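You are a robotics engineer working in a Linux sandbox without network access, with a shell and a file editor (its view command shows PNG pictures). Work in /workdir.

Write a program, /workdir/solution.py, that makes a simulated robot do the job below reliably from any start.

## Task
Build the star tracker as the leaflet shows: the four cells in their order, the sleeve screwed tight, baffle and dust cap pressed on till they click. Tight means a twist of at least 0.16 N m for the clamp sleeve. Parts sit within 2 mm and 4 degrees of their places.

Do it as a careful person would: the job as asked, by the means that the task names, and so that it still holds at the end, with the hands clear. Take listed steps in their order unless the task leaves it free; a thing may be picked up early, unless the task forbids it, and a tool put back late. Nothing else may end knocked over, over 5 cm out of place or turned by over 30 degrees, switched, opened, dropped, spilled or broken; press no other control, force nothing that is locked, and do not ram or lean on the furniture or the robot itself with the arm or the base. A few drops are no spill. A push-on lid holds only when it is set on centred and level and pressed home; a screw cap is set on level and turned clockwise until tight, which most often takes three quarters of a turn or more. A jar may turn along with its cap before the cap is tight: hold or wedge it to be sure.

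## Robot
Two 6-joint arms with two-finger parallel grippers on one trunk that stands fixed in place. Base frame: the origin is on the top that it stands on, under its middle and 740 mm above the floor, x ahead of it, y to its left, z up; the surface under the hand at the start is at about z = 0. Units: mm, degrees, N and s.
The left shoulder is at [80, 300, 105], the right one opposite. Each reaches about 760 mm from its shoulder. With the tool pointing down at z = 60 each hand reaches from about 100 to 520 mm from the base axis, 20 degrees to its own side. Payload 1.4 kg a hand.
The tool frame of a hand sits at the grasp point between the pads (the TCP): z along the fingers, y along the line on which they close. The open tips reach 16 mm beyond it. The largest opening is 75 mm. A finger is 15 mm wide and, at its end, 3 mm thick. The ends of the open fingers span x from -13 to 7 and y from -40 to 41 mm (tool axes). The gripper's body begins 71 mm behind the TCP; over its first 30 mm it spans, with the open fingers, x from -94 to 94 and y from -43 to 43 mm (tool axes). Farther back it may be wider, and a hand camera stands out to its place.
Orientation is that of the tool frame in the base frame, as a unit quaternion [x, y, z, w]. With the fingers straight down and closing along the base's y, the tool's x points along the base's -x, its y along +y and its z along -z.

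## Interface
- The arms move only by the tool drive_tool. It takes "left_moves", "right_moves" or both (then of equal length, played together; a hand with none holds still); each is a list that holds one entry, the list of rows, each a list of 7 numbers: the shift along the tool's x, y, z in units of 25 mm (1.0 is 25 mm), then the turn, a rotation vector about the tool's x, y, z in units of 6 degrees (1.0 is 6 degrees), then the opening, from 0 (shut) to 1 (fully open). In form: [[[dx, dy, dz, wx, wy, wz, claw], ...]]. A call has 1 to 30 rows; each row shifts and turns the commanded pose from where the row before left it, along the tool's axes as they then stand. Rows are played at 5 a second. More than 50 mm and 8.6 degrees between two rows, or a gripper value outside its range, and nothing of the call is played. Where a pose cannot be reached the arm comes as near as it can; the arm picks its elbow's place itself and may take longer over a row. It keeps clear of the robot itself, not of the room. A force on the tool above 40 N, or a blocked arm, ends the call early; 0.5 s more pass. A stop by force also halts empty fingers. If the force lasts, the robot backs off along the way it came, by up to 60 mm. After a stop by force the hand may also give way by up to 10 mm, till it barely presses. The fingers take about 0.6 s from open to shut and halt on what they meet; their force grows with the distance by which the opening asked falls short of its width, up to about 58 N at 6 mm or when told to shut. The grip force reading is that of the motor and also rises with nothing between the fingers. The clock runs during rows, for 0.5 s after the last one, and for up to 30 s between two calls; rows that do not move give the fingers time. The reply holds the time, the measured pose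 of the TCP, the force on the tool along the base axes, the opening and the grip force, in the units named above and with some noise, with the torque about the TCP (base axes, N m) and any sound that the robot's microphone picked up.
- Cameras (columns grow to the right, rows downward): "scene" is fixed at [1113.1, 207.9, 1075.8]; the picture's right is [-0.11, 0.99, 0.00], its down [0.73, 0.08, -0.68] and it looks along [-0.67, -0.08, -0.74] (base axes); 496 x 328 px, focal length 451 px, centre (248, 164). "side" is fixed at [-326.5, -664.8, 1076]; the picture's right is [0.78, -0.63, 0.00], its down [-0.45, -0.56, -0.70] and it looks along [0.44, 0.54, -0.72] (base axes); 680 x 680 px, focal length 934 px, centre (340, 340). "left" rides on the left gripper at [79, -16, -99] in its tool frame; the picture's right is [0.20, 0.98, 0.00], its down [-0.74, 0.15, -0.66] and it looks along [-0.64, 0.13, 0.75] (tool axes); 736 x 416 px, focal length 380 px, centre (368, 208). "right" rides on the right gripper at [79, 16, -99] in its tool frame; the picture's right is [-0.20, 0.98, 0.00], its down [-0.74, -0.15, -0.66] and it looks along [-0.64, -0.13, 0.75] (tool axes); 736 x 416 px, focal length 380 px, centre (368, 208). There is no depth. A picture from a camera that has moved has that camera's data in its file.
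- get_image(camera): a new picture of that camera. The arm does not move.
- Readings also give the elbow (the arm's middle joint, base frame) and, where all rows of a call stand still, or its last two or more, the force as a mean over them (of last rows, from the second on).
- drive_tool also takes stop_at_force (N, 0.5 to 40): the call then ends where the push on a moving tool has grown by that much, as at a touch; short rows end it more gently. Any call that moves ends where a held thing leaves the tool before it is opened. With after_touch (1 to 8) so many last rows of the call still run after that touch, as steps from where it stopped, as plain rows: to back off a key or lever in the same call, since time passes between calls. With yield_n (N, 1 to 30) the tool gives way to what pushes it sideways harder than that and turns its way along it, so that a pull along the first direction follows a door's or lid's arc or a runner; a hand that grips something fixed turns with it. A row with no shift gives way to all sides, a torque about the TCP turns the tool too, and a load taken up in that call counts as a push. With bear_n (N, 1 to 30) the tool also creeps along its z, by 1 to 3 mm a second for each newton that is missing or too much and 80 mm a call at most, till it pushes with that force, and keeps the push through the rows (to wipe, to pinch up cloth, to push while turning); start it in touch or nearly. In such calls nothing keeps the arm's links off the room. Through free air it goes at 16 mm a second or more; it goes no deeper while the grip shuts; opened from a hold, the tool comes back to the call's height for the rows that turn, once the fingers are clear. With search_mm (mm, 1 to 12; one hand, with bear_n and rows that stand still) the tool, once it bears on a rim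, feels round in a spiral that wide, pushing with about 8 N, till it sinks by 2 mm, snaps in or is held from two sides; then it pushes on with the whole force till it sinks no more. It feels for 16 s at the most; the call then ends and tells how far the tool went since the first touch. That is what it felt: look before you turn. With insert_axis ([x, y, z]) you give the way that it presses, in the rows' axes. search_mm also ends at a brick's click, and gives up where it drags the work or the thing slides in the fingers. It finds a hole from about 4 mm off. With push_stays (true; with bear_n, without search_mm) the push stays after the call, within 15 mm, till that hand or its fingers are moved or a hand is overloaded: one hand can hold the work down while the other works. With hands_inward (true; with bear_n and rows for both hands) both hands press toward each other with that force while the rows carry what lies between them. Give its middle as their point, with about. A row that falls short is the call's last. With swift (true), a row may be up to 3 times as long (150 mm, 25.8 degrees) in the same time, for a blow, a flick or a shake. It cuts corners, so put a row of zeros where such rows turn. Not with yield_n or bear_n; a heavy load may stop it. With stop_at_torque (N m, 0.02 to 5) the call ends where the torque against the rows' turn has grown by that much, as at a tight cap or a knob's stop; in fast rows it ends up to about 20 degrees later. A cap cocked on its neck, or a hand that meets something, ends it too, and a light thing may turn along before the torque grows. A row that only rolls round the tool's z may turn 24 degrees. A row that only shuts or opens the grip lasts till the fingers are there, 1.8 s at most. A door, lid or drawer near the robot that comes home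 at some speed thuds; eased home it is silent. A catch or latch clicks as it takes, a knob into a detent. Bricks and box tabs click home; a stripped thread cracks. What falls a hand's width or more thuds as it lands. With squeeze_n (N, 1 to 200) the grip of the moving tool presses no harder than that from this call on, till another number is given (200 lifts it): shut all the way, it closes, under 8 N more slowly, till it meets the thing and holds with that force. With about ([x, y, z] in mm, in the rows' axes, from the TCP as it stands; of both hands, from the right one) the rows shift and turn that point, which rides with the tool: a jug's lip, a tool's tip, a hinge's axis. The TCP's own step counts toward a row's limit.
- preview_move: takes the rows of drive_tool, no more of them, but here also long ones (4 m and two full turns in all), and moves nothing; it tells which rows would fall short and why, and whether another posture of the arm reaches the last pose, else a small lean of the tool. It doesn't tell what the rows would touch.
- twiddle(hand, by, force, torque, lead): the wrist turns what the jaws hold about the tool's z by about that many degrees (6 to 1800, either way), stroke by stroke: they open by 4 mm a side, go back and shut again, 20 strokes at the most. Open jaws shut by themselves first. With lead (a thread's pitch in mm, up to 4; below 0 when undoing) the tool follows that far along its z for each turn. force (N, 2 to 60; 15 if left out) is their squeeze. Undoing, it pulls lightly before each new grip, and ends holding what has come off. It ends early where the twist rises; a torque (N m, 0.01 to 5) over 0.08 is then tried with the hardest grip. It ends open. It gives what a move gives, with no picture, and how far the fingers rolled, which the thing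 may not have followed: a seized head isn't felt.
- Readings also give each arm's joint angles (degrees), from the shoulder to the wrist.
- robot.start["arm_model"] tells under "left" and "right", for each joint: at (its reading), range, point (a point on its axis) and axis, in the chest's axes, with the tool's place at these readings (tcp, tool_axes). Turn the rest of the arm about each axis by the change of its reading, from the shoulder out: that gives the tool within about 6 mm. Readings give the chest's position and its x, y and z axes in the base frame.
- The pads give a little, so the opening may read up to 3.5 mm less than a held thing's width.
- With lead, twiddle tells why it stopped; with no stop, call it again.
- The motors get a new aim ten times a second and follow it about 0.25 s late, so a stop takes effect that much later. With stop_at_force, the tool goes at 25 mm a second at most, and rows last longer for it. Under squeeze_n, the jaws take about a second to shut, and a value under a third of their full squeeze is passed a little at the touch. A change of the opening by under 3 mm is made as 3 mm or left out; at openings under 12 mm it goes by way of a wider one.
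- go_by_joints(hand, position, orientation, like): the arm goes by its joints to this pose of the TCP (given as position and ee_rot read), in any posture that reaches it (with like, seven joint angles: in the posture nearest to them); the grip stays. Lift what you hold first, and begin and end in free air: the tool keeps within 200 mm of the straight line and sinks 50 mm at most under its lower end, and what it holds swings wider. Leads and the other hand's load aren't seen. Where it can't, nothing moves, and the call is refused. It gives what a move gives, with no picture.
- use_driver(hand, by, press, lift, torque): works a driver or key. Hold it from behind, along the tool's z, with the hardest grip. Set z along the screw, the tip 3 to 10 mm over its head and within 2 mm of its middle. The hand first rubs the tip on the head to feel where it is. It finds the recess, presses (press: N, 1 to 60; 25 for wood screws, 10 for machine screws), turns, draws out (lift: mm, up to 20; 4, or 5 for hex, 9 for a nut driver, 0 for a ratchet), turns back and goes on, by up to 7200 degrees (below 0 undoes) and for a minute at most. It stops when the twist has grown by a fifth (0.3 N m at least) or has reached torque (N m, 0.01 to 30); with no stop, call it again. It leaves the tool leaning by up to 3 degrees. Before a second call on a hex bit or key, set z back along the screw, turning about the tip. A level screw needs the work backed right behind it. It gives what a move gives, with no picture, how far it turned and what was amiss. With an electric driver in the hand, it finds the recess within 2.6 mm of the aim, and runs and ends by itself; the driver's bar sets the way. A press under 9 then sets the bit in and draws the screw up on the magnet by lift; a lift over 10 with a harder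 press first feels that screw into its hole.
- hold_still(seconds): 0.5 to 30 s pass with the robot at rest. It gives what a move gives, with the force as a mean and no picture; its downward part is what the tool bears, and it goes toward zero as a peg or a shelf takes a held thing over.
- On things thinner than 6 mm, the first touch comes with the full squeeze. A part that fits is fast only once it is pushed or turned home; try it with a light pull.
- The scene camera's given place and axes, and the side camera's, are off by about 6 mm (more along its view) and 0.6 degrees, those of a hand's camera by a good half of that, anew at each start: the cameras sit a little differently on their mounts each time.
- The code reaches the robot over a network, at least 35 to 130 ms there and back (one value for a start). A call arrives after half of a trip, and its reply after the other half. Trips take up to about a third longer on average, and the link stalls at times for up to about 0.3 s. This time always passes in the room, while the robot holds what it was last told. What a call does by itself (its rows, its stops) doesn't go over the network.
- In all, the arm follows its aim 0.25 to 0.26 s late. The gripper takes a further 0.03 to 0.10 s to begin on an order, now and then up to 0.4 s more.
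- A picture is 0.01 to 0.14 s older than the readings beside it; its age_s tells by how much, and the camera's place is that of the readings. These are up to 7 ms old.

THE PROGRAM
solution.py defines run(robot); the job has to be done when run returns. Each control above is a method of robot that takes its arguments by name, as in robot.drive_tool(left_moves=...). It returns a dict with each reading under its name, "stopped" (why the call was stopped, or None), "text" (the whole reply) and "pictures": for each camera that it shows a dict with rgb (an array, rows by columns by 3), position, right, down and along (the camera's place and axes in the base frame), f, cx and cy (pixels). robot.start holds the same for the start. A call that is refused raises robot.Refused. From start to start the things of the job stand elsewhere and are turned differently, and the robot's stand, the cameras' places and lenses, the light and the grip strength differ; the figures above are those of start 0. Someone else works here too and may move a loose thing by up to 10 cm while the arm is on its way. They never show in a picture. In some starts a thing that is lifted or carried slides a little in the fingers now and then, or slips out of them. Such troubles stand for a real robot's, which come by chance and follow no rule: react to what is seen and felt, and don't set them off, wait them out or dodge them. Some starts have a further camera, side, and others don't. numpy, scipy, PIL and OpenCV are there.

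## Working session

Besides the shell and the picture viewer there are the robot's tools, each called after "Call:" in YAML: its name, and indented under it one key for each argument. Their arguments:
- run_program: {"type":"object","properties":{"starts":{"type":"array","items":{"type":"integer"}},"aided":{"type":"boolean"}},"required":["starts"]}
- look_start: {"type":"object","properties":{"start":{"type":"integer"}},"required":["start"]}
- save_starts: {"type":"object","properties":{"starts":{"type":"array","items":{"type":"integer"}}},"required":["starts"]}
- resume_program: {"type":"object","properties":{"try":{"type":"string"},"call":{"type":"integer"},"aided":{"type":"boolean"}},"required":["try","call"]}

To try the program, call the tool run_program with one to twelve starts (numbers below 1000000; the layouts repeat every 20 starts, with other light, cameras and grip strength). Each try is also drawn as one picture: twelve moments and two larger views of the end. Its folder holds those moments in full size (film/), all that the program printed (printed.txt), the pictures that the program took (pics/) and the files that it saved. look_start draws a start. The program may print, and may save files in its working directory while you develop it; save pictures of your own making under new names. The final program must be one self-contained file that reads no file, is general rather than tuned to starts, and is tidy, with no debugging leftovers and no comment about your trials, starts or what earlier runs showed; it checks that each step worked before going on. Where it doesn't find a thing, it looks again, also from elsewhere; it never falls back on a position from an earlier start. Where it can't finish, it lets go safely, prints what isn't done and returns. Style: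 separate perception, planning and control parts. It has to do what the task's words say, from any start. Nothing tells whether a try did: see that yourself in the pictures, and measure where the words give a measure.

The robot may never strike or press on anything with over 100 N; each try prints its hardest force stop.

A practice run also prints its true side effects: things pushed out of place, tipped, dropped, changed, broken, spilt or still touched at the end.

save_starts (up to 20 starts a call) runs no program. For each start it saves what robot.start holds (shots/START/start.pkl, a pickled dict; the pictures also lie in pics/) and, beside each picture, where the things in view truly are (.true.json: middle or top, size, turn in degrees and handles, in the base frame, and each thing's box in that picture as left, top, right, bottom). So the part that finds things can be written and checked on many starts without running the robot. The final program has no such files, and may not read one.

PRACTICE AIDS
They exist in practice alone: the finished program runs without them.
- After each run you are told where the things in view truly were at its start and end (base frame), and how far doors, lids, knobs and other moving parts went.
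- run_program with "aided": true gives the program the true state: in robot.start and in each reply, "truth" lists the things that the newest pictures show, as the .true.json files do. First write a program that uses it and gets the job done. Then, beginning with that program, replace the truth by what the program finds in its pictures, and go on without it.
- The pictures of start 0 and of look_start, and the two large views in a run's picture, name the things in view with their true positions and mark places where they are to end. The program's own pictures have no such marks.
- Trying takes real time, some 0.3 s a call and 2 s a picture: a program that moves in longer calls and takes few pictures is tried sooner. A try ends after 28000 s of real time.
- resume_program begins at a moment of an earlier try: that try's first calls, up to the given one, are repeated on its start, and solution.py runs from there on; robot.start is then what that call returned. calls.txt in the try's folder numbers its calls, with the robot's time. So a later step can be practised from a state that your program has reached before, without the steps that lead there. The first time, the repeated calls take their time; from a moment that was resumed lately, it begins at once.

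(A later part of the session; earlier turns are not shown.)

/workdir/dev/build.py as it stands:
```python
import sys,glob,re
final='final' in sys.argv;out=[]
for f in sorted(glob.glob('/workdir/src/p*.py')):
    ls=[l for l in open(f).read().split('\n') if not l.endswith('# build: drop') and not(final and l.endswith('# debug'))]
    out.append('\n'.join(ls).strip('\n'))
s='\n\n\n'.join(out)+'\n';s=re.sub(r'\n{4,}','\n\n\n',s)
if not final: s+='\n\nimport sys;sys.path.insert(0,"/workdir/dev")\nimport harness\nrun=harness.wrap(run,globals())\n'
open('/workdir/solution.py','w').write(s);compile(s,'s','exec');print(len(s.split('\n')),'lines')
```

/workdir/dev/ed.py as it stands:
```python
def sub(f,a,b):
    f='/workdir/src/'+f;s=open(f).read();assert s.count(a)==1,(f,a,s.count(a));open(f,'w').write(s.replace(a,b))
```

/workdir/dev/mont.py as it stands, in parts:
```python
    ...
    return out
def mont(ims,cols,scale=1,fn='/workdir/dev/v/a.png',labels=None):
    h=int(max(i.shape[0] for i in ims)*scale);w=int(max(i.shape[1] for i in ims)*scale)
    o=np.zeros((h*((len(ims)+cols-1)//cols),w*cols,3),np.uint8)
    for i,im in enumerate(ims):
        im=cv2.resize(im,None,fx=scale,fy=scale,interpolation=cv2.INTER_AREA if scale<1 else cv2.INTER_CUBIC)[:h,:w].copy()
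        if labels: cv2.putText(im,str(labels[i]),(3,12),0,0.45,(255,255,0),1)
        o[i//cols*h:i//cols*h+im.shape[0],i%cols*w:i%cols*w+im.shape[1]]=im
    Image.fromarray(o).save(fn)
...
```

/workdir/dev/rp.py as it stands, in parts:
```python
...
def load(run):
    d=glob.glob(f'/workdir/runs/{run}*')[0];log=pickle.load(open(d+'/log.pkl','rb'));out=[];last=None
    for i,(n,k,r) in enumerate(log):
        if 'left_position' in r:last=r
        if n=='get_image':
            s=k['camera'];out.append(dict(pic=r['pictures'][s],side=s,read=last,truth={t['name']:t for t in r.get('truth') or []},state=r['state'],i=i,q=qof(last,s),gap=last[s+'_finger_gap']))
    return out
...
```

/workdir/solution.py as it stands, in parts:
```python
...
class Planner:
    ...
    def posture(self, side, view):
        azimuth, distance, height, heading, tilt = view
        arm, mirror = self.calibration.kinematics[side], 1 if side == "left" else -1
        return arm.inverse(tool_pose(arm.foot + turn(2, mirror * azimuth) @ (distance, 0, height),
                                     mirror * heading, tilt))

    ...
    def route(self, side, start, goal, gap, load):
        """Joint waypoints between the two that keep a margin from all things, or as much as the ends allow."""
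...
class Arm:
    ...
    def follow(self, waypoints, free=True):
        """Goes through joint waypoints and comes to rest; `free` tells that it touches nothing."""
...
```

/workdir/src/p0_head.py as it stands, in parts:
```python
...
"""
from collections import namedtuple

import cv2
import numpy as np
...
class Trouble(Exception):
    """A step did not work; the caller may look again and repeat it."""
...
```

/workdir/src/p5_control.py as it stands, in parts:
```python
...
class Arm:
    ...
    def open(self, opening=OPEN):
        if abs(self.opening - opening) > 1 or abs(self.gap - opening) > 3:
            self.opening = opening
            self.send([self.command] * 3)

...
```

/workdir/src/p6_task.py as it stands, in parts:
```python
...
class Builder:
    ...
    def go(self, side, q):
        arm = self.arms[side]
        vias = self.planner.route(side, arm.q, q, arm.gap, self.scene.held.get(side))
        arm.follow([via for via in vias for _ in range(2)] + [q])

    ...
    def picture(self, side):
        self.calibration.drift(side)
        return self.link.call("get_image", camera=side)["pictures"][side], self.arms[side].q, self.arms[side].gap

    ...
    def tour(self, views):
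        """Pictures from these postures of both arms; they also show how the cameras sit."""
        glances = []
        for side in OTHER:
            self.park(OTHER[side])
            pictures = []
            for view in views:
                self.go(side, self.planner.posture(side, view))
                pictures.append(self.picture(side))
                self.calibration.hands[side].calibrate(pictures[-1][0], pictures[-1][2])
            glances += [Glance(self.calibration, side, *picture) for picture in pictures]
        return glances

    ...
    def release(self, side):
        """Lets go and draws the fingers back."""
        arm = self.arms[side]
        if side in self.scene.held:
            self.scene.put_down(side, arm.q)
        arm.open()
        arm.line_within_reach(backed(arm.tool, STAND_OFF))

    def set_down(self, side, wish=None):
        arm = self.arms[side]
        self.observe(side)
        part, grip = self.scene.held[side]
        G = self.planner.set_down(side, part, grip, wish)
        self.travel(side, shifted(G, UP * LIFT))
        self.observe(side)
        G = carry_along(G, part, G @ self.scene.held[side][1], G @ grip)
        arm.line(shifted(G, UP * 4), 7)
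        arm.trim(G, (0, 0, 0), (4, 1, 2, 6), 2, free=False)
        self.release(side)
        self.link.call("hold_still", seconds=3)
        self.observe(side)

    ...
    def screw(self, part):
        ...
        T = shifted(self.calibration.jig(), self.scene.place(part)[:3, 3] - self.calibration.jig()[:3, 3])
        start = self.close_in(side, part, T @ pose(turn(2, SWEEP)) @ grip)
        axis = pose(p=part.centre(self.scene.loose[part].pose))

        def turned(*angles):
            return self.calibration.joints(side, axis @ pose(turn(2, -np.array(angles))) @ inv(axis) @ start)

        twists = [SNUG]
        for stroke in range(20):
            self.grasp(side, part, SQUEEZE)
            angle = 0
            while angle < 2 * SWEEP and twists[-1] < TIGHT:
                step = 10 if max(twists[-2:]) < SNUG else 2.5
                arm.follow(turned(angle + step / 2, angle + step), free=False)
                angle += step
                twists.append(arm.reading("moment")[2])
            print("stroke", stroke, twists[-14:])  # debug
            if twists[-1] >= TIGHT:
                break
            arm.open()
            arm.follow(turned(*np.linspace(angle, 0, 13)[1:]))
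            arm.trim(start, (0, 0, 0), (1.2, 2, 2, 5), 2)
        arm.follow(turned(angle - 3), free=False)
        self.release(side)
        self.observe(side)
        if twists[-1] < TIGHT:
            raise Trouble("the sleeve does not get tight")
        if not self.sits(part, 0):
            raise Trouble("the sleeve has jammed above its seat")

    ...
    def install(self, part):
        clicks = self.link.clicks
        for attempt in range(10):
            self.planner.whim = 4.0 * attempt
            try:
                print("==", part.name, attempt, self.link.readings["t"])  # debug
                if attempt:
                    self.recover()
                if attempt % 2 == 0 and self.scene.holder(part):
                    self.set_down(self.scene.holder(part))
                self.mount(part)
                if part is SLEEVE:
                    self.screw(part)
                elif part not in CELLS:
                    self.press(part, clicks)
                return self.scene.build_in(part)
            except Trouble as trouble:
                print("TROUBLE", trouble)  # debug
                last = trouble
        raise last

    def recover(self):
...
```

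View /workdir/runs/027_start83/film.png

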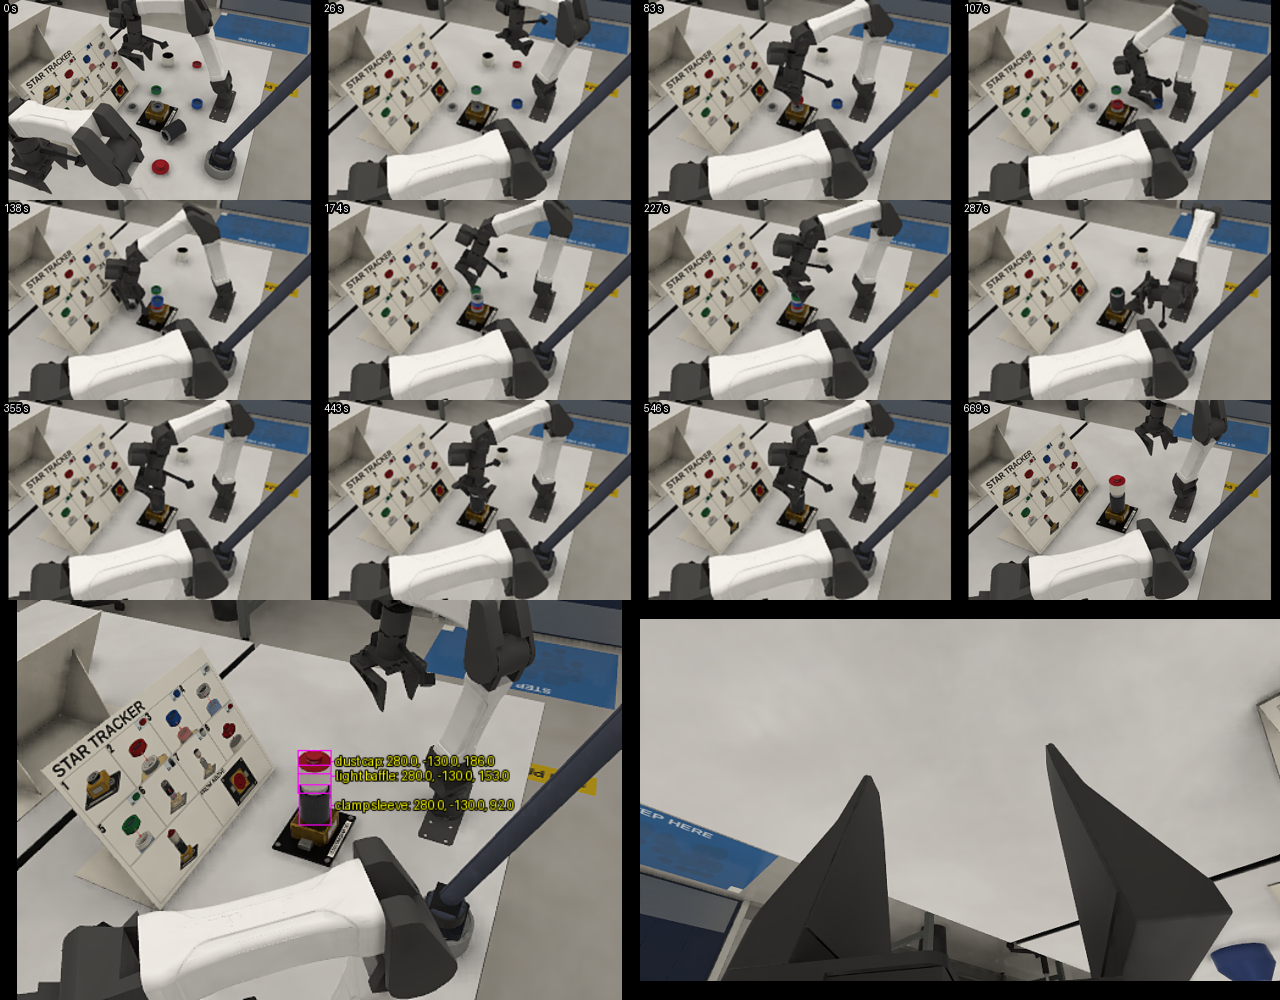

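```bash
cd /workdir/dev; cat > t58.py <<'E'
import pickle,sys,numpy as np
for s in sys.argv[1:]:
    L=pickle.load(open(f'../runs/{s}/log.pkl','rb'))
    best=None
    for i,(n,k,c) in enumerate(L):
        if n=='drive_tool':
            side=[x for x in k if x.endswith('_moves')][0][:-6]
            if c[side+'_moment'][2]>=0.42 and 50<c[side+'_finger_gap']<60 and 60<c[side+'_position'][2]<135 and i>250: best=(i,side);break
    i,side=best
    def yaw(c):
        for t in c.get('truth') or []:
            if t['name']=='clamp sleeve': return t['yaw']
    print(s,[(L[j][2][side+'_moment'][2],L[j][2][side+'_joint angles'][6]) for j in range(i-2,i+3)], [yaw(L[j][2]) for j in range(i+3,i+6)])
E
python3 t58.py 027_start{78,79,80,81,82,83,84,85,86,87,88,89}; python3 - <<'E'
import pickle
L=pickle.load(open('/workdir/runs/027_start78/log.pkl','rb'))
print([t for t in L[-3][2].get('truth',[]) or L[-4][2].get('truth',[])][:3])
for n,k,c in L[::-1]:
    if c.get('truth'):
        print(n,[t for t in c['truth'] if 'sleeve' in t['name']]);break
E
```

```text
027_start78 [(0.41, 41.2), (0.4, 43.3), (0.54, 46.2), (-0.38, 44.9), (-0.06, 43.4)] [133.0, 133.0, 133.0]
027_start79 [(-0.11, -47.3), (0.35, -45.6), (0.56, -43.9), (-0.24, -44.4), (-0.08, -45.4)] [40.0, 40.0, 40.0]
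027_start80 [(0.41, 42.8), (0.37, 40.2), (0.8, 39.8), (0.49, 39.9), (0.04, 38.6)] [-166.0, -166.0, -166.0]
027_start81 [(0.39, 32.8), (0.37, 36.0), (0.57, 37.0), (0.24, 36.9), (0.01, 36.8)] [53.0, 53.0, 53.0]
027_start82 [(0.35, 35.7), (0.35, 38.4), (0.51, 40.1), (0.61, 40.1), (0.06, 43.1)] [-58.0, -58.0, -58.0]
027_start83 [(0.37, 29.0), (0.37, 31.6), (0.56, 32.5), (0.52, 32.5), (0.07, 35.2)] [-162.0, -162.0, -162.0]
027_start84 [(0.38, -46.0), (0.36, -43.6), (0.68, -42.3), (0.08, -42.7), (-0.06, -42.8)] [105.0, 105.0, 105.0]
027_start85 [(-0.05, -44.4), (0.01, -44.4), (0.68, -43.6), (-0.27, -44.1), (-0.04, -45.3)] [-126.0, -126.0, -126.0]
027_start86 [(0.35, 31.2), (0.36, 33.6), (0.55, 34.9), (0.57, 34.9), (0.04, 38.0)] [52.0, 52.0, 52.0]
027_start87 [(-0.17, -51.8), (0.38, -49.8), (0.56, -48.4), (-0.1, -48.8), (-0.09, -49.5)] [-121.0, -121.0, -121.0]
027_start88 [(0.4, -37.9), (0.39, -39.9), (0.85, -40.6), (0.56, -40.5), (0.04, -41.7)] [-169.0, -169.0, -169.0]
027_start89 [(0.36, 38.5), (0.38, 40.8), (0.51, 43.3), (-0.25, 43.0), (-0.05, 41.6)] [-122.0, -122.0, -122.0]
[{'name': 'filter cell', 'centre': [280.0, -180.0, 66.0], 'size': [45.0, 45.0, 17.0], 'yaw': -150.0, 'tilt': 0, 'foot_top_z': [57.0, 74.0]}, {'name': 'thick lens cell', 'centre': [280.0, -180.0, 82.0], 'size': [45.0, 45.0, 25.0], 'yaw': 66.0, 'tilt': 0, 'foot_top_z': [69.0, 94.0]}, {'name': 'aperture cell', 'centre': [280.0, -180.0, 97.0], 'size': [45.0, 45.0, 16.0], 'yaw': -108.0, 'tilt': 0, 'foot_top_z': [89.0, 105.0]}]
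drive_tool [{'name': 'clamp sleeve', 'centre': [280.0, -180.0, 92.0], 'size': [56.0, 56.0, 79.0], 'yaw': 133.0, 'tilt': 0, 'foot_top_z': [53.0, 132.0]}]
```

```bash
cd /workdir/runs; python3 - <<'E'
import glob,re,numpy as np
for f in sorted(glob.glob('02[67]_*/out.txt')):
    S=[eval(l.split(' ',2)[2]) for l in open(f) if l.startswith('stroke')]
    v=np.concatenate([s[-9:] for s in S[1:-2]])
    print(f[:11],len(S),'free max',v.max(),'mean',v.mean().round(2),end=' | ')
E
grep -h -A12 'held thing left' 027_start8[238]/out.txt | grep 'STOP\|TRUE\|found\|lost' | cut -c1-150
```

```text
026_start66 13 free max 0.14 mean 0.1 | 026_start67 14 free max 0.39 mean 0.13 | 026_start68 13 free max 0.17 mean 0.11 | 026_start69 13 free max 0.16 mean 0.11 | 026_start70 13 free max 0.15 mean 0.1 | 026_start71 12 free max 0.16 mean 0.1 | 026_start72 13 free max 0.17 mean 0.12 | 026_start73 13 free max 0.15 mean 0.1 | 026_start74 12 free max 0.16 mean 0.12 | 026_start75 13 free max 0.17 mean 0.11 | 026_start76 13 free max 0.17 mean 0.12 | 026_start77 13 free max 0.16 mean 0.1 | 027_start78 12 free max 0.15 mean 0.09 | 027_start79 13 free max 0.14 mean 0.09 | 027_start80 13 free max 0.16 mean 0.12 | 027_start81 12 free max 0.16 mean 0.11 | 027_start82 12 free max 0.15 mean 0.11 | 027_start83 12 free max 0.16 mean 0.11 | 027_start84 13 free max 0.16 mean 0.11 | 027_start85 13 free max 0.16 mean 0.11 | 027_start86 12 free max 0.15 mean 0.09 | 027_start87 13 free max 0.18 mean 0.11 | 027_start88 12 free max 0.17 mean 0.11 | 027_start89 12 free max 0.16 mean 0.1 | STOP stopped in row 7 (right hand): the held thing left the tool; the commanded pose is now the measured one []
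     TRUE light baffle [81.0, -93.0, 28.0] tilt 0 z [0.0, 56.0]
   found light baffle [ 77.2 -95.   -1.   -0.3   0.1   0. ] [n218 sight1.00 e0.91 c0.97 s1.5]
STOP stopped in row 6 (right hand): the held thing left the tool; the commanded pose is now the measured one []
     TRUE thin lens cell [347.0, -261.0, 10.0] tilt 0 z [0.0, 20.0]
   found thin lens cell [ 348.4 -269.    -0.5    0.     0.1    0. ] [n225 sight1.00 e0.95 c0.99 s1.1]
     TRUE thin lens cell [345.0, -262.0, 52.0] tilt 1 z [42.0, 62.0]
STOP stopped in row 5 (right hand): the held thing left the tool; the commanded pose is now the measured one []
     TRUE thin lens cell [351.0, -247.0, 10.0] tilt 0 z [0.0, 20.0]
   found thin lens cell [ 351.9 -254.9   -0.5    0.     0.1    0. ] [n225 sight1.00 e0.90 c0.99 s1.0]
STOP stopped in row 6 (right hand): the held thing left the tool; the commanded pose is now the measured one []
     TRUE thin lens cell [228.0, 158.0, 10.0] tilt 0 z [0.0, 20.0]
   found thin lens cell [229.3 158.3  -0.2   0.    0.   -0. ] [n225 sight1.00 e0.78 c0.98 s0.8]
```

```bash
cd /workdir/dev; export OMP_NUM_THREADS=1 OPENBLAS_NUM_THREADS=1
python3 - <<'E'
from ed import sub
f='p6_task.py'
sub(f,'''        arm.follow(turned(angle - 3), free=False)
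        self.release(side)
''','''        self.release(side)
''')
sub(f,'for stroke in range(20):','for _ in range(20):')
sub(f,'print("stroke", stroke, twists[-14:])','print("stroke", _, twists[-14:])')
sub(f,'''        arm = self.arms[side]
        vias = self.planner.route(''','''        """Takes an arm to these joint angles, round all that is in the way."""
        if np.isnan(q).any():
            raise Trouble("a pose is out of reach")
        arm = self.arms[side]
        vias = self.planner.route(''')
sub(f,'''                self.go(side, self.planner.posture(side, view))
                pictures.append(self.picture(side))
''','''                with suppress(Trouble):
                    self.go(side, self.planner.posture(side, view))
                pictures.append(self.picture(side))
''')
sub(f,'''                print("TROUBLE", trouble)  # debug
                last = trouble
        raise last
''','''                print("TROUBLE", trouble)  # debug
                print(f"At the {part.name}: {trouble}.")
        raise Trouble(f"the {part.name} could not be fitted")
''')
sub('p0_head.py','from collections import namedtuple\n','from collections import namedtuple\nfrom contextlib import suppress\n')
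E
cd ..; python3 dev/build.py final; python3 -m pyflakes solution.py 2>&1 | head; python3 -m pycodestyle --max-line-length=120 solution.py 2>&1 | head; awk 'length>120{print FILENAME": "FNR": "length}' solution.py; grep -n 'print\|debug\|open(' solution.py | grep -v 'def open\|\.open(\|reopen'; wc -l solution.py
```

```text
1950 lines
python3.13: No module named pyflakes
python3.13: No module named pycodestyle
260:# The leaflet's board, from the middle of its foot edge; spots of its print: across, up the slope, colour.
1044:        """Tries places of the board until its print matches the pictures."""
1908:                print(f"At the {part.name}: {trouble}.")
1939:                print(f"While clearing the hands: {trouble}.")
1948:        print(f"Stopped: {trouble}. Not fitted: {left}.")
1949 solution.py
```

Call:
run_program:
  starts: [90,91,92,93,94,95,96,97,98,99,100,101]
  aided: false

```text
start 90: the program ran to its end; ended at 274 s after 147 calls; force stops 0; side effects: none; picture: runs/028_start90/film.png
truly, at the start (base frame, mm): filter cell middle [168.0, -189.0, 9.0], turned 29.0 degrees; thick lens cell middle [206.0, 196.0, 13.0], turned 3.0 degrees; aperture cell middle [346.0, 160.0, 8.0], turned -64.0 degrees; thin lens cell middle [163.0, -39.0, 10.0], turned -75.0 degrees; clamp sleeve middle [407.0, -79.0, 28.0], turned 86.0 degrees; light baffle middle [370.0, -193.0, 28.0], turned 67.0 degrees; dust cap middle [327.0, 377.0, 12.0], turned 53.0 degrees; leaflet middle [592.0, 28.0, 133.0], turned -79.0 degrees
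truly, at the end (base frame, mm): filter cell middle [280.0, 20.0, 66.0], turned 90.0 degrees; thick lens cell middle [280.0, 20.0, 82.0], turned 19.0 degrees; aperture cell middle [280.0, 20.0, 97.0], turned -96.0 degrees; thin lens cell middle [280.0, 20.0, 110.0], turned -63.0 degrees; clamp sleeve middle [342.0, -147.0, 27.0], turned -77.0 degrees; light baffle middle [371.0, -197.0, 28.0], turned 69.0 degrees; dust cap middle [327.0, 377.0, 12.0], turned 53.0 degrees
At the thick lens cell: stopped in row 5 (right hand): the held thing left the tool; the commanded pose is now the measured one.
At the clamp sleeve: the clamp sleeve is not where it was.
At the clamp sleeve: no way to take the clamp sleeve.
At the clamp sleeve: no way to take the clamp sleeve.
At the clamp sleeve: no way to take the clamp sleeve.
At the clamp sleeve: no way to take the clamp sleeve.
At the clamp sleeve: no way to take the clamp sleeve.
At the clamp sleeve: no way to take the clamp sleeve.
At the clamp sleeve: no way to take the clamp sleeve.
At the clamp sleeve: no way to take the clamp sleeve.
At the clamp sleeve: no way to take the clamp sleeve.
Stopped: the clamp sleeve could not be fitted. Not fitted: clamp sleeve, light baffle, dust cap.

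start 91: the program ran to its end; ended at 737 s after 482 calls; force stops 0; side effects: none; picture: runs/028_start91/film.png
truly, at the start (base frame, mm): filter cell middle [279.0, -311.0, 9.0], turned 8.0 degrees; thick lens cell middle [181.0, 163.0, 13.0], turned 97.0 degrees; aperture cell middle [370.0, 233.0, 8.0], turned -161.0 degrees; thin lens cell middle [354.0, -208.0, 10.0], turned 5.0 degrees; clamp sleeve middle [436.0, -81.0, 28.0], turned 127.0 degrees; light baffle middle [170.0, -74.0, 28.0], turned 153.0 degrees; dust cap middle [286.0, 276.0, 12.0], turned 14.0 degrees; leaflet middle [618.0, 84.0, 133.0], turned -89.0 degrees
truly, at the end (base frame, mm): filter cell middle [280.0, 20.0, 66.0], turned 118.0 degrees; thick lens cell middle [279.0, 20.0, 82.0], turned 93.0 degrees; aperture cell middle [279.0, 19.0, 97.0], turned 170.0 degrees; thin lens cell middle [279.0, 19.0, 110.0], turned 50.0 degrees; clamp sleeve middle [280.0, 20.0, 92.0], turned -94.0 degrees; light baffle middle [280.0, 20.0, 153.0], turned -176.0 degrees; dust cap middle [280.0, 20.0, 186.0], turned -1.0 degrees
At the thick lens cell: the thick lens cell has moved.

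start 92: the program ran to its end; ended at 630 s after 407 calls; force stops 0; side effects: none; picture: runs/028_start92/film.png
truly, at the start (base frame, mm): filter cell middle [437.0, -162.0, 9.0], turned 13.0 degrees; thick lens cell middle [103.0, -141.0, 13.0], turned -39.0 degrees; aperture cell middle [402.0, 264.0, 8.0], turned 16.0 degrees; thin lens cell middle [417.0, -362.0, 10.0], turned -134.0 degrees; clamp sleeve middle [324.0, 119.0, 28.0], turned -102.0 degrees; light baffle middle [295.0, -277.0, 28.0], turned 169.0 degrees; dust cap middle [352.0, 16.0, 12.0], turned -18.0 degrees; leaflet middle [588.0, -46.0, 133.0], turned -89.0 degrees
truly, at the end (base frame, mm): filter cell middle [280.0, -80.0, 66.0], turned 46.0 degrees; thick lens cell middle [279.0, -80.0, 82.0], turned -24.0 degrees; aperture cell middle [279.0, -79.0, 97.0], turned -44.0 degrees; thin lens cell middle [279.0, -79.0, 110.0], turned -88.0 degrees; clamp sleeve middle [280.0, -80.0, 92.0], turned 121.0 degrees; light baffle middle [280.0, -80.0, 153.0], turned -128.0 degrees; dust cap middle [280.0, -80.0, 186.0], turned 11.0 degrees

start 93: the program ran to its end; ended at 715 s after 457 calls; force stops 0; side effects: none; picture: runs/028_start93/film.png
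truly, at the start (base frame, mm): filter cell middle [260.0, -329.0, 9.0], turned -55.0 degrees; thick lens cell middle [275.0, 83.0, 13.0], turned 92.0 degrees; aperture cell middle [150.0, 35.0, 8.0], turned 6.0 degrees; thin lens cell middle [347.0, -285.0, 10.0], turned 118.0 degrees; clamp sleeve middle [368.0, 35.0, 28.0], turned 92.0 degrees; light baffle middle [394.0, -151.0, 28.0], turned 101.0 degrees; dust cap middle [343.0, 251.0, 12.0], turned 73.0 degrees; leaflet middle [585.0, -149.0, 133.0], turned -98.0 degrees
truly, at the end (base frame, mm): filter cell middle [280.0, -30.0, 66.0], turned 67.0 degrees; thick lens cell middle [279.0, -30.0, 82.0], turned 119.0 degrees; aperture cell middle [279.0, -31.0, 97.0], turned -25.0 degrees; thin lens cell middle [279.0, -31.0, 110.0], turned 161.0 degrees; clamp sleeve middle [280.0, -30.0, 92.0], turned -63.0 degrees; light baffle middle [280.0, -30.0, 153.0], turned 110.0 degrees; dust cap middle [280.0, -30.0, 186.0], turned 13.0 degrees; leaflet middle [585.0, -149.0, 133.0], turned -98.0 degrees
At the filter cell: the filter cell has moved.

start 94: the program ran to its end; ended at 696 s after 423 calls; force stops 0; side effects: none; picture: runs/028_start94/film.png
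truly, at the start (base frame, mm): filter cell middle [236.0, -338.0, 9.0], turned 89.0 degrees; thick lens cell middle [154.0, 53.0, 13.0], turned 138.0 degrees; aperture cell middle [70.0, 88.0, 8.0], turned -154.0 degrees; thin lens cell middle [356.0, -105.0, 11.0], turned -102.0 degrees; clamp sleeve middle [366.0, 91.0, 28.0], turned 52.0 degrees; light baffle middle [189.0, -160.0, 28.0], turned -51.0 degrees; dust cap middle [408.0, 251.0, 12.0], turned -20.0 degrees; leaflet middle [611.0, -154.0, 133.0], turned -88.0 degrees
truly, at the end (base frame, mm): filter cell middle [280.0, -80.0, 66.0], turned -118.0 degrees; thick lens cell middle [280.0, -79.0, 82.0], turned 92.0 degrees; aperture cell middle [280.0, -79.0, 97.0], turned -78.0 degrees; thin lens cell middle [280.0, -79.0, 110.0], turned -11.0 degrees; clamp sleeve middle [280.0, -80.0, 92.0], turned 91.0 degrees; light baffle middle [280.0, -80.0, 153.0], turned -20.0 degrees; dust cap middle [280.0, -80.0, 186.0], turned -67.0 degrees; sensor housing middle [40.0, 730.0, 35.0], turned -90.0 degrees
At the thick lens cell: the thick lens cell has moved.

start 95: the program ran to its end; ended at 849 s after 535 calls; force stops 0; side effects: none; picture: runs/028_start95/film.png
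truly, at the start (base frame, mm): filter cell middle [147.0, -199.0, 9.0], turned 100.0 degrees; thick lens cell middle [91.0, 148.0, 13.0], turned -178.0 degrees; aperture cell middle [363.0, -90.0, 8.0], turned 156.0 degrees; thin lens cell middle [107.0, -13.0, 10.0], turned -39.0 degrees; clamp sleeve middle [352.0, 128.0, 28.0], turned -134.0 degrees; light baffle middle [292.0, -177.0, 28.0], turned 97.0 degrees; dust cap middle [245.0, 209.0, 12.0], turned -106.0 degrees; leaflet middle [560.0, -132.0, 133.0], turned -90.0 degrees
truly, at the end (base frame, mm): filter cell middle [230.0, -30.0, 66.0], turned -88.0 degrees; thick lens cell middle [229.0, -30.0, 82.0], turned 139.0 degrees; aperture cell middle [229.0, -29.0, 97.0], turned -177.0 degrees; thin lens cell middle [229.0, -29.0, 110.0], turned -64.0 degrees; clamp sleeve middle [230.0, -30.0, 92.0], turned 93.0 degrees; light baffle middle [230.0, -30.0, 153.0], turned 129.0 degrees; dust cap middle [230.0, -30.0, 186.0], turned -118.0 degrees
At the filter cell: stopped in row 7 (right hand): the held thing left the tool; the commanded pose is now the measured one.
At the filter cell: a pose is out of reach.
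At the filter cell: a pose is out of reach.
At the filter cell: a pose is out of reach.
At the filter cell: a pose is out of reach.
At the filter cell: a pose is out of reach.

start 96: the program ran to its end; ended at 691 s after 457 calls; force stops 0; side effects: none; picture: runs/028_start96/film.png
truly, at the start (base frame, mm): filter cell middle [114.0, -119.0, 9.0], turned -122.0 degrees; thick lens cell middle [292.0, 174.0, 13.0], turned 142.0 degrees; aperture cell middle [222.0, 335.0, 8.0], turned 56.0 degrees; thin lens cell middle [287.0, -209.0, 10.0], turned -69.0 degrees; clamp sleeve middle [444.0, -43.0, 28.0], turned -64.0 degrees; light baffle middle [290.0, -373.0, 28.0], turned -23.0 degrees; dust cap middle [425.0, 166.0, 12.0], turned 135.0 degrees; leaflet middle [606.0, -43.0, 133.0], turned -90.0 degrees
truly, at the end (base frame, mm): filter cell middle [280.0, 20.0, 66.0], turned -78.0 degrees; thick lens cell middle [279.0, 20.0, 82.0], turned 113.0 degrees; aperture cell middle [279.0, 20.0, 97.0], turned -66.0 degrees; thin lens cell middle [279.0, 21.0, 110.0], turned -51.0 degrees; clamp sleeve middle [280.0, 20.0, 92.0], turned 68.0 degrees; light baffle middle [280.0, 20.0, 153.0], turned 26.0 degrees; dust cap middle [280.0, 20.0, 186.0], turned 107.0 degrees
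At the filter cell: stopped in row 6 (left hand): the held thing left the tool; the commanded pose is now the measured one.

start 97: the program ran to its end; ended at 690 s after 431 calls; force stops 0; side effects: none; picture: runs/028_start97/film.png
truly, at the start (base frame, mm): filter cell middle [230.0, -251.0, 9.0], turned -134.0 degrees; thick lens cell middle [171.0, -159.0, 13.0], turned 89.0 degrees; aperture cell middle [165.0, 71.0, 8.0], turned 84.0 degrees; thin lens cell middle [326.0, 40.0, 10.0], turned -163.0 degrees; clamp sleeve middle [289.0, 215.0, 28.0], turned -19.0 degrees; light baffle middle [359.0, -132.0, 28.0], turned -143.0 degrees; dust cap middle [94.0, 158.0, 12.0], turned 162.0 degrees; leaflet middle [550.0, -87.0, 133.0], turned -92.0 degrees
truly, at the end (base frame, mm): filter cell middle [230.0, -30.0, 66.0], turned -10.0 degrees; thick lens cell middle [229.0, -29.0, 82.0], turned 92.0 degrees; aperture cell middle [229.0, -30.0, 97.0], turned 85.0 degrees; thin lens cell middle [229.0, -30.0, 110.0], turned -104.0 degrees; clamp sleeve middle [230.0, -30.0, 92.0], turned -128.0 degrees; light baffle middle [230.0, -30.0, 153.0], turned -129.0 degrees; dust cap middle [230.0, -30.0, 186.0], turned 116.0 degrees; sensor housing middle [-10.0, 780.0, 35.0], turned -90.0 degrees
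At the clamp sleeve: the clamp sleeve is not where it was.

start 98: the program ran to its end; ended at 650 s after 422 calls; force stops 0; side effects: none; picture: runs/028_start98/film.png
truly, at the start (base frame, mm): filter cell middle [403.0, -400.0, 9.0], turned -176.0 degrees; thick lens cell middle [327.0, 163.0, 13.0], turned 96.0 degrees; aperture cell middle [250.0, -25.0, 8.0], turned -78.0 degrees; thin lens cell middle [381.0, -76.0, 10.0], turned -34.0 degrees; clamp sleeve middle [412.0, 60.0, 28.0], turned -138.0 degrees; light baffle middle [419.0, -252.0, 28.0], turned -61.0 degrees; dust cap middle [226.0, 114.0, 12.0], turned -121.0 degrees; leaflet middle [583.0, -146.0, 133.0], turned -89.0 degrees
truly, at the end (base frame, mm): filter cell middle [280.0, -180.0, 66.0], turned -158.0 degrees; thick lens cell middle [280.0, -180.0, 82.0], turned 68.0 degrees; aperture cell middle [280.0, -180.0, 97.0], turned -109.0 degrees; thin lens cell middle [280.0, -180.0, 110.0], turned -16.0 degrees; clamp sleeve middle [280.0, -180.0, 92.0], turned 132.0 degrees; light baffle middle [280.0, -180.0, 153.0], turned -47.0 degrees; dust cap middle [280.0, -180.0, 186.0], turned -153.0 degrees

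start 99: the program ran to its end; ended at 684 s after 447 calls; force stops 0; side effects: none; picture: runs/028_start99/film.png
truly, at the start (base frame, mm): filter cell middle [329.0, -349.0, 9.0], turned -99.0 degrees; thick lens cell middle [240.0, -11.0, 13.0], turned 31.0 degrees; aperture cell middle [425.0, 114.0, 8.0], turned 131.0 degrees; thin lens cell middle [406.0, -126.0, 10.0], turned 20.0 degrees; clamp sleeve middle [444.0, -22.0, 28.0], turned 66.0 degrees; light baffle middle [156.0, -237.0, 28.0], turned -165.0 degrees; dust cap middle [117.0, 140.0, 12.0], turned -32.0 degrees; leaflet middle [608.0, -271.0, 133.0], turned -89.0 degrees
truly, at the end (base frame, mm): filter cell middle [280.0, -180.0, 66.0], turned -100.0 degrees; thick lens cell middle [279.0, -180.0, 82.0], turned 2.0 degrees; aperture cell middle [279.0, -180.0, 97.0], turned 116.0 degrees; thin lens cell middle [279.0, -180.0, 110.0], turned -25.0 degrees; clamp sleeve middle [280.0, -180.0, 92.0], turned -103.0 degrees; light baffle middle [280.0, -180.0, 153.0], turned -121.0 degrees; dust cap middle [280.0, -180.0, 186.0], turned -90.0 degrees; leaflet middle [608.0, -271.0, 133.0], turned -89.0 degrees

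start 100: the program ran to its end; ended at 726 s after 469 calls; force stops 0; side effects: none; picture: runs/028_start100/film.png
truly, at the start (base frame, mm): filter cell middle [162.0, -239.0, 9.0], turned 68.0 degrees; thick lens cell middle [411.0, 64.0, 13.0], turned -98.0 degrees; aperture cell middle [404.0, 205.0, 8.0], turned 122.0 degrees; thin lens cell middle [208.0, -25.0, 10.0], turned -76.0 degrees; clamp sleeve middle [146.0, 56.0, 28.0], turned -169.0 degrees; light baffle middle [321.0, -136.0, 28.0], turned -140.0 degrees; dust cap middle [376.0, 387.0, 12.0], turned 70.0 degrees; leaflet middle [595.0, 230.0, 133.0], turned -100.0 degrees
truly, at the end (base frame, mm): filter cell middle [280.0, 120.0, 66.0], turned -96.0 degrees; thick lens cell middle [280.0, 120.0, 82.0], turned -65.0 degrees; aperture cell middle [280.0, 120.0, 97.0], turned 107.0 degrees; thin lens cell middle [280.0, 120.0, 110.0], turned -94.0 degrees; clamp sleeve middle [280.0, 120.0, 92.0], turned 167.0 degrees; light baffle middle [280.0, 120.0, 153.0], turned -109.0 degrees; dust cap middle [280.0, 120.0, 186.0], turned 23.0 degrees; leaflet middle [595.0, 230.0, 133.0], turned -100.0 degrees
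At the thin lens cell: the thin lens cell has moved.

start 101: the program ran to its end; ended at 707 s after 465 calls; force stops 0; side effects: none; picture: runs/028_start101/film.png
truly, at the start (base frame, mm): filter cell middle [122.0, -138.0, 9.0], turned 106.0 degrees; thick lens cell middle [410.0, -124.0, 13.0], turned -59.0 degrees; aperture cell middle [231.0, 219.0, 8.0], turned -55.0 degrees; thin lens cell middle [284.0, -282.0, 10.0], turned -46.0 degrees; clamp sleeve middle [432.0, 114.0, 28.0], turned -20.0 degrees; light baffle middle [260.0, 55.0, 28.0], turned -70.0 degrees; dust cap middle [316.0, 290.0, 12.0], turned 81.0 degrees; leaflet middle [606.0, -74.0, 133.0], turned -92.0 degrees
truly, at the end (base frame, mm): filter cell middle [280.0, -80.0, 66.0], turned 135.0 degrees; aperture cell middle [279.0, -79.0, 97.0], turned -85.0 degrees; thin lens cell middle [279.0, -79.0, 110.0], turned 16.0 degrees; clamp sleeve middle [280.0, -80.0, 92.0], turned 45.0 degrees; light baffle middle [280.0, -80.0, 153.0], turned -85.0 degrees; dust cap middle [280.0, -80.0, 186.0], turned -10.0 degrees; sensor housing middle [40.0, 730.0, 35.0], turned -90.0 degrees
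```

View /workdir/runs/028_start90/film.png

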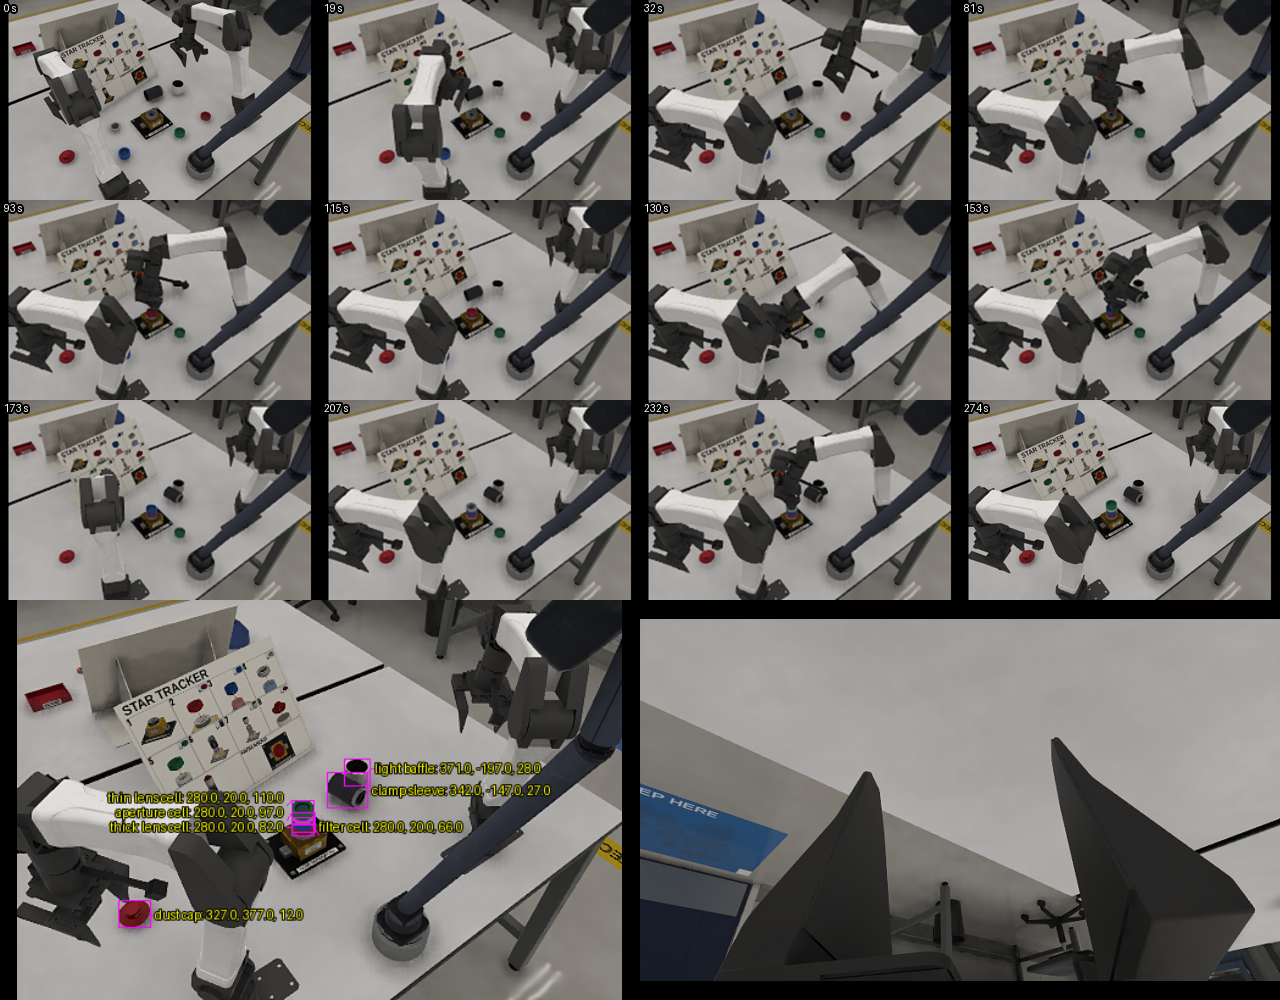

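```bash
cd /workdir; cp solution.py final_028.py; rm -rf src_bak_028; cp -r src src_bak_028; tail -12 runs/028_start90/calls.txt | cut -c1-200; ls runs/028_start90/pics | tail -8; sed -n 14,60p runs/028_start95/calls.txt | cut -c1-220
```

```text
136 232.2 s get_image
137 234.4 s drive_tool
138 236.6 s drive_tool
139 236.6 s get_image
140 245.1 s drive_tool
141 245.2 s get_image
142 252.8 s drive_tool
143 255.4 s drive_tool
144 255.5 s get_image
145 261.1 s drive_tool
146 261.2 s get_image
147 273.5 s drive_tool
164_right.json
164_right.png
167_right.json
167_right.png
170_right.json
170_right.png
173_right.json
173_right.png
14 26.6 s drive_tool
15 26.7 s get_image
16 29.7 s drive_tool
17 29.8 s get_image
18 32.1 s drive_tool
19 32.1 s get_image
20 34.2 s drive_tool
21 34.3 s get_image
22 36.3 s drive_tool
23 36.4 s get_image
24 65.0 s drive_tool
25 65.0 s get_image
26 67.2 s drive_tool
27 67.3 s get_image
28 69.8 s drive_tool
29 71.0 s drive_tool
30 72.2 s drive_tool
31 73.4 s drive_tool
32 75.7 s drive_tool
33 76.7 s drive_tool
34 78.9 s drive_tool
35 80.5 s drive_tool
36 83.1 s drive_tool
37 88.9 s drive_tool
38 89.0 s get_image
39 95.2 s drive_tool
40 95.3 s get_image
41 96.9 s drive_tool
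42 98.5 s drive_tool
43 98.6 s get_image
44 100.0 s drive_tool
45 101.6 s drive_tool
46 102.4 s go_by_joints
47 103.8 s drive_tool
48 106.0 s drive_tool
49 110.2 s drive_tool
50 110.5 s get_image
51 112.0 s drive_tool
52 112.8 s go_by_joints
53 122.6 s drive_tool
54 124.0 s drive_tool
55 128.0 s drive_tool
56 128.0 s get_image
57 130.3 s drive_tool
58 130.4 s get_image
59 131.8 s drive_tool
60 132.8 s drive_tool
```

```bash
cd /workdir; python3 dev/build.py
```

```text
1979 lines
```

Call:
run_program:
  starts: [90,95]
  aided: true

```text
start 90: the program ran to its end; ended at 707 s after 478 calls; force stops 0; side effects: none; picture: runs/029_start90/film.png
truly, at the start (base frame, mm): filter cell middle [168.0, -189.0, 9.0], turned 29.0 degrees; thick lens cell middle [206.0, 196.0, 13.0], turned 3.0 degrees; aperture cell middle [346.0, 160.0, 8.0], turned -64.0 degrees; thin lens cell middle [163.0, -39.0, 10.0], turned -75.0 degrees; clamp sleeve middle [407.0, -79.0, 28.0], turned 86.0 degrees; light baffle middle [370.0, -193.0, 28.0], turned 67.0 degrees; dust cap middle [327.0, 377.0, 12.0], turned 53.0 degrees; leaflet middle [592.0, 28.0, 133.0], turned -79.0 degrees
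truly, at the end (base frame, mm): filter cell middle [280.0, 20.0, 66.0], turned 90.0 degrees; thick lens cell middle [280.0, 20.0, 82.0], turned -12.0 degrees; aperture cell middle [280.0, 20.0, 97.0], turned -91.0 degrees; thin lens cell middle [280.0, 20.0, 110.0], turned -61.0 degrees; clamp sleeve middle [280.0, 20.0, 92.0], turned -61.0 degrees; light baffle middle [280.0, 20.0, 153.0], turned 110.0 degrees; dust cap middle [280.0, 20.0, 186.0], turned -39.0 degrees
END 706.7 calls 479 pics 84 cpu 81

start 95: the program ran to its end; ended at 704 s after 453 calls; force stops 0; side effects: none; picture: runs/029_start95/film.png
truly, at the start (base frame, mm): filter cell middle [147.0, -199.0, 9.0], turned 100.0 degrees; thick lens cell middle [91.0, 148.0, 13.0], turned -178.0 degrees; aperture cell middle [363.0, -90.0, 8.0], turned 156.0 degrees; thin lens cell middle [107.0, -13.0, 10.0], turned -39.0 degrees; clamp sleeve middle [352.0, 128.0, 28.0], turned -134.0 degrees; light baffle middle [292.0, -177.0, 28.0], turned 97.0 degrees; dust cap middle [245.0, 209.0, 12.0], turned -106.0 degrees; leaflet middle [560.0, -132.0, 133.0], turned -90.0 degrees
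truly, at the end (base frame, mm): filter cell middle [230.0, -30.0, 66.0], turned 163.0 degrees; thick lens cell middle [230.0, -29.0, 82.0], turned 138.0 degrees; aperture cell middle [230.0, -29.0, 97.0], turned -173.0 degrees; thin lens cell middle [230.0, -29.0, 110.0], turned 35.0 degrees; clamp sleeve middle [230.0, -30.0, 92.0], turned 92.0 degrees; light baffle middle [230.0, -30.0, 153.0], turned 128.0 degrees; dust cap middle [230.0, -30.0, 186.0], turned -118.0 degrees
TROUBLE stopped in row 5 (right hand): the held thing left the tool; the commanded pose is
TROUBLE the dust cap has moved
END 704.1 calls 454 pics 81 cpu 78
```

```bash
cd /workdir; ls runs/028_start90/film; ls runs/028_start90/pics | grep png | tr '\n' ' '; echo; ls runs/028_start95/pics | grep png | head -40 | tr '\n' ' '; echo; sed -n 60,100p runs/028_start95/calls.txt | tr '\n' ';' | sed 's/drive_tool/d/g;s/get_image/I/g'; echo;  sed -n 24,147p runs/028_start90/calls.txt | tr '\n' ';' | sed 's/drive_tool/d/g;s/get_image/I/g;s/ s / /g'; cat runs/028_start95/pics/$(ls runs/028_start95/pics | grep json | sed -n 16p)
```

```text
00_0s.png
01_19s.png
02_32s.png
03_81s.png
04_93s.png
05_115s.png
06_130s.png
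07_153s.png
08_173s.png
09_207s.png
10_232s.png
11_274s.png
000_left.png 000_right.png 000_scene.png 000_side.png 005_left.png 008_left.png 010_left.png 012_left.png 015_left.png 019_right.png 021_right.png 024_right.png 026_right.png 028_right.png 031_right.png 033_right.png 039_right.png 042_right.png 045_right.png 050_right.png 054_right.png 056_right.png 059_right.png 070_left.png 074_right.png 077_right.png 086_right.png 088_right.png 095_right.png 100_right.png 103_right.png 107_left.png 109_left.png 116_left.png 118_left.png 125_left.png 130_left.png 135_left.png 138_left.png 142_right.png 144_right.png 150_right.png 152_right.png 156_right.png 161_right.png 164_right.png 167_right.png 170_right.png 173_right.png 
000_left.png 000_right.png 000_scene.png 000_side.png 005_left.png 008_left.png 010_left.png 012_left.png 015_left.png 019_right.png 021_right.png 024_right.png 026_right.png 028_right.png 031_right.png 033_right.png 048_left.png 051_left.png 054_left.png 063_left.png 070_right.png 073_right.png 080_left.png 084_left.png 095_right.png 097_right.png 103_left.png 106_left.png 115_left.png 118_left.png 126_left.png 130_right.png 134_right.png 139_right.png 142_right.png 147_right.png 151_right.png 155_right.png 157_right.png 159_right.png 
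60 132.8 s d;61 133.6 s go_by_joints;62 141.3 s d;63 147.7 s d;64 147.8 s I;65 149.3 s d;66 150.9 s d;67 150.9 s I;68 152.2 s d;69 154.0 s d;70 155.0 s d;71 155.8 s go_by_joints;72 157.2 s d;73 159.4 s d;74 168.6 s d;75 172.8 s d;76 172.9 s I;77 175.1 s d;78 175.2 s I;79 176.4 s d;80 177.2 s go_by_joints;81 184.7 s d;82 190.9 s d;83 191.0 s I;84 192.4 s d;85 194.2 s d;86 194.3 s I;87 195.6 s d;88 196.8 s d;89 198.8 s d;90 200.0 s d;91 201.6 s d;92 202.6 s d;93 204.6 s d;94 204.7 s I;95 206.7 s d;96 206.8 s I;97 209.3 s d;98 210.4 s d;99 211.7 s d;100 213.1 s d;
24 68.6 d;25 68.6 I;26 70.9 d;27 70.9 I;28 73.0 d;29 74.5 d;30 75.5 d;31 77.5 d;32 77.5 I;33 81.0 d;34 81.0 I;35 83.3 d;36 84.5 d;37 84.5 I;38 86.3 d;39 87.5 d;40 88.7 d;41 88.7 I;42 90.5 d;43 92.7 d;44 92.7 I;45 96.5 d;46 96.5 I;47 98.6 d;48 98.7 I;49 100.1 d;50 101.8 d;51 103.6 d;52 104.5 d;53 107.2 d;54 108.9 d;55 115.1 d;56 117.5 d;57 117.5 I;58 122.1 d;59 128.1 d;60 128.1 I;61 130.4 d;62 130.4 I;63 132.6 d;64 133.7 d;65 134.9 d;66 136.0 d;67 137.6 d;68 138.5 d;69 140.5 d;70 140.6 I;71 143.4 d;72 143.5 I;73 145.3 d;74 146.4 d;75 147.6 d;76 148.8 d;77 150.0 d;78 150.0 I;79 152.0 d;80 153.2 d;81 154.3 d;82 154.4 I;83 156.1 d;84 158.5 d;85 158.6 I;86 163.4 d;87 166.2 d;88 166.2 I;89 168.4 d;90 168.5 I;91 169.8 d;92 171.6 d;93 173.2 d;94 174.1 d;95 176.1 d;96 176.1 I;97 179.2 d;98 179.2 I;99 181.0 d;100 182.2 d;101 183.3 d;102 184.5 d;103 185.6 d;104 185.7 I;105 188.5 d;106 189.7 d;107 190.9 d;108 192.1 d;109 192.1 I;110 194.9 d;111 196.1 d;112 197.2 d;113 197.3 I;114 200.1 d;115 202.2 d;116 202.3 I;117 207.4 d;118 210.7 d;119 210.8 I;120 213.1 d;121 213.1 I;122 215.5 d;123 217.1 d;124 218.0 d;125 220.0 d;126 220.0 I;127 223.2 d;128 223.3 I;129 225.7 d;130 226.8 d;131 228.0 d;132 228.0 I;133 229.8 d;134 230.9 d;135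 232.1 d;136 232.2 I;137 234.4 d;138 236.6 d;139 236.6 I;140 245.1 d;141 245.2 I;142 252.8 d;143 255.4 d;144 255.5 I;145 261.1 d;146 261.2 I;147 273.5 d;{"position": [63.6, -182.1, 142.7], "right": [0.3012, 0.9534, -0.0206], "down": [0.6733, -0.1973, 0.7127], "along": [0.6753, -0.2284, -0.7012], "f": 380.3, "cx": 368.0, "cy": 208.0, "age_s": 0.039}
```

```bash
cd /workdir; python3 - <<'E'
import cv2,numpy as np,json
def sheet(d,names,out,cols=3,w=490):
    ims=[]
    for n in names:
        im=cv2.imread(f'{d}/{n}.png');im=cv2.resize(im,(w,int(im.shape[0]*w/im.shape[1])),interpolation=cv2.INTER_AREA);cv2.putText(im,n,(5,18),0,.6,(0,0,255),2);ims.append(im)
    while len(ims)%cols: ims.append(ims[0]*0)
    cv2.imwrite(out,np.vstack([np.hstack(ims[i:i+cols]) for i in range(0,len(ims),cols)]))
sheet('runs/028_start95/pics',['033_right','048_left','051_left','054_left','063_left','070_right','073_right','080_left','084_left','095_right','097_right','103_left'],'dev/v/a.png')
sheet('runs/028_start90/film',['05_115s','06_130s','07_153s','08_173s'],'dev/v/b.png',2,640)
for n in ['033_right','048_left','051_left','054_left','063_left','070_right','073_right','080_left','084_left','095_right','097_right','103_left','106_left']:
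    j=json.load(open(f'runs/028_start95/pics/{n}.json'));print(n,j['position'],j['along'])
E
```

```text
033_right [63.6, -182.1, 142.7] [0.6753, -0.2284, -0.7012]
048_left [163.3, -33.8, 182.8] [-0.1008, -0.8611, -0.4983]
051_left [146.0, -56.9, 91.8] [-0.0133, -0.9978, -0.0656]
054_left [146.1, -78.0, 79.4] [0.0035, -0.9994, -0.0371]
063_left [145.1, -55.8, 96.1] [0.0194, -0.9982, -0.0564]
070_right [163.9, -308.8, 202.0] [0.0104, 0.5779, -0.816]
073_right [154.4, -309.9, 169.6] [0.0038, 0.5724, -0.8199]
080_left [167.9, -72.8, 118.0] [-0.0683, -0.9786, -0.1943]
084_left [161.7, -87.8, 96.3] [-0.0556, -0.9797, -0.1927]
095_right [163.4, -309.1, 201.9] [0.0116, 0.5748, -0.8182]
097_right [154.3, -309.5, 170.8] [0.01, 0.5718, -0.8202]
103_left [165.3, -68.8, 117.4] [-0.071, -0.9783, -0.1948]
106_left [160.6, -88.7, 97.2] [-0.0526, -0.9802, -0.1909]
```

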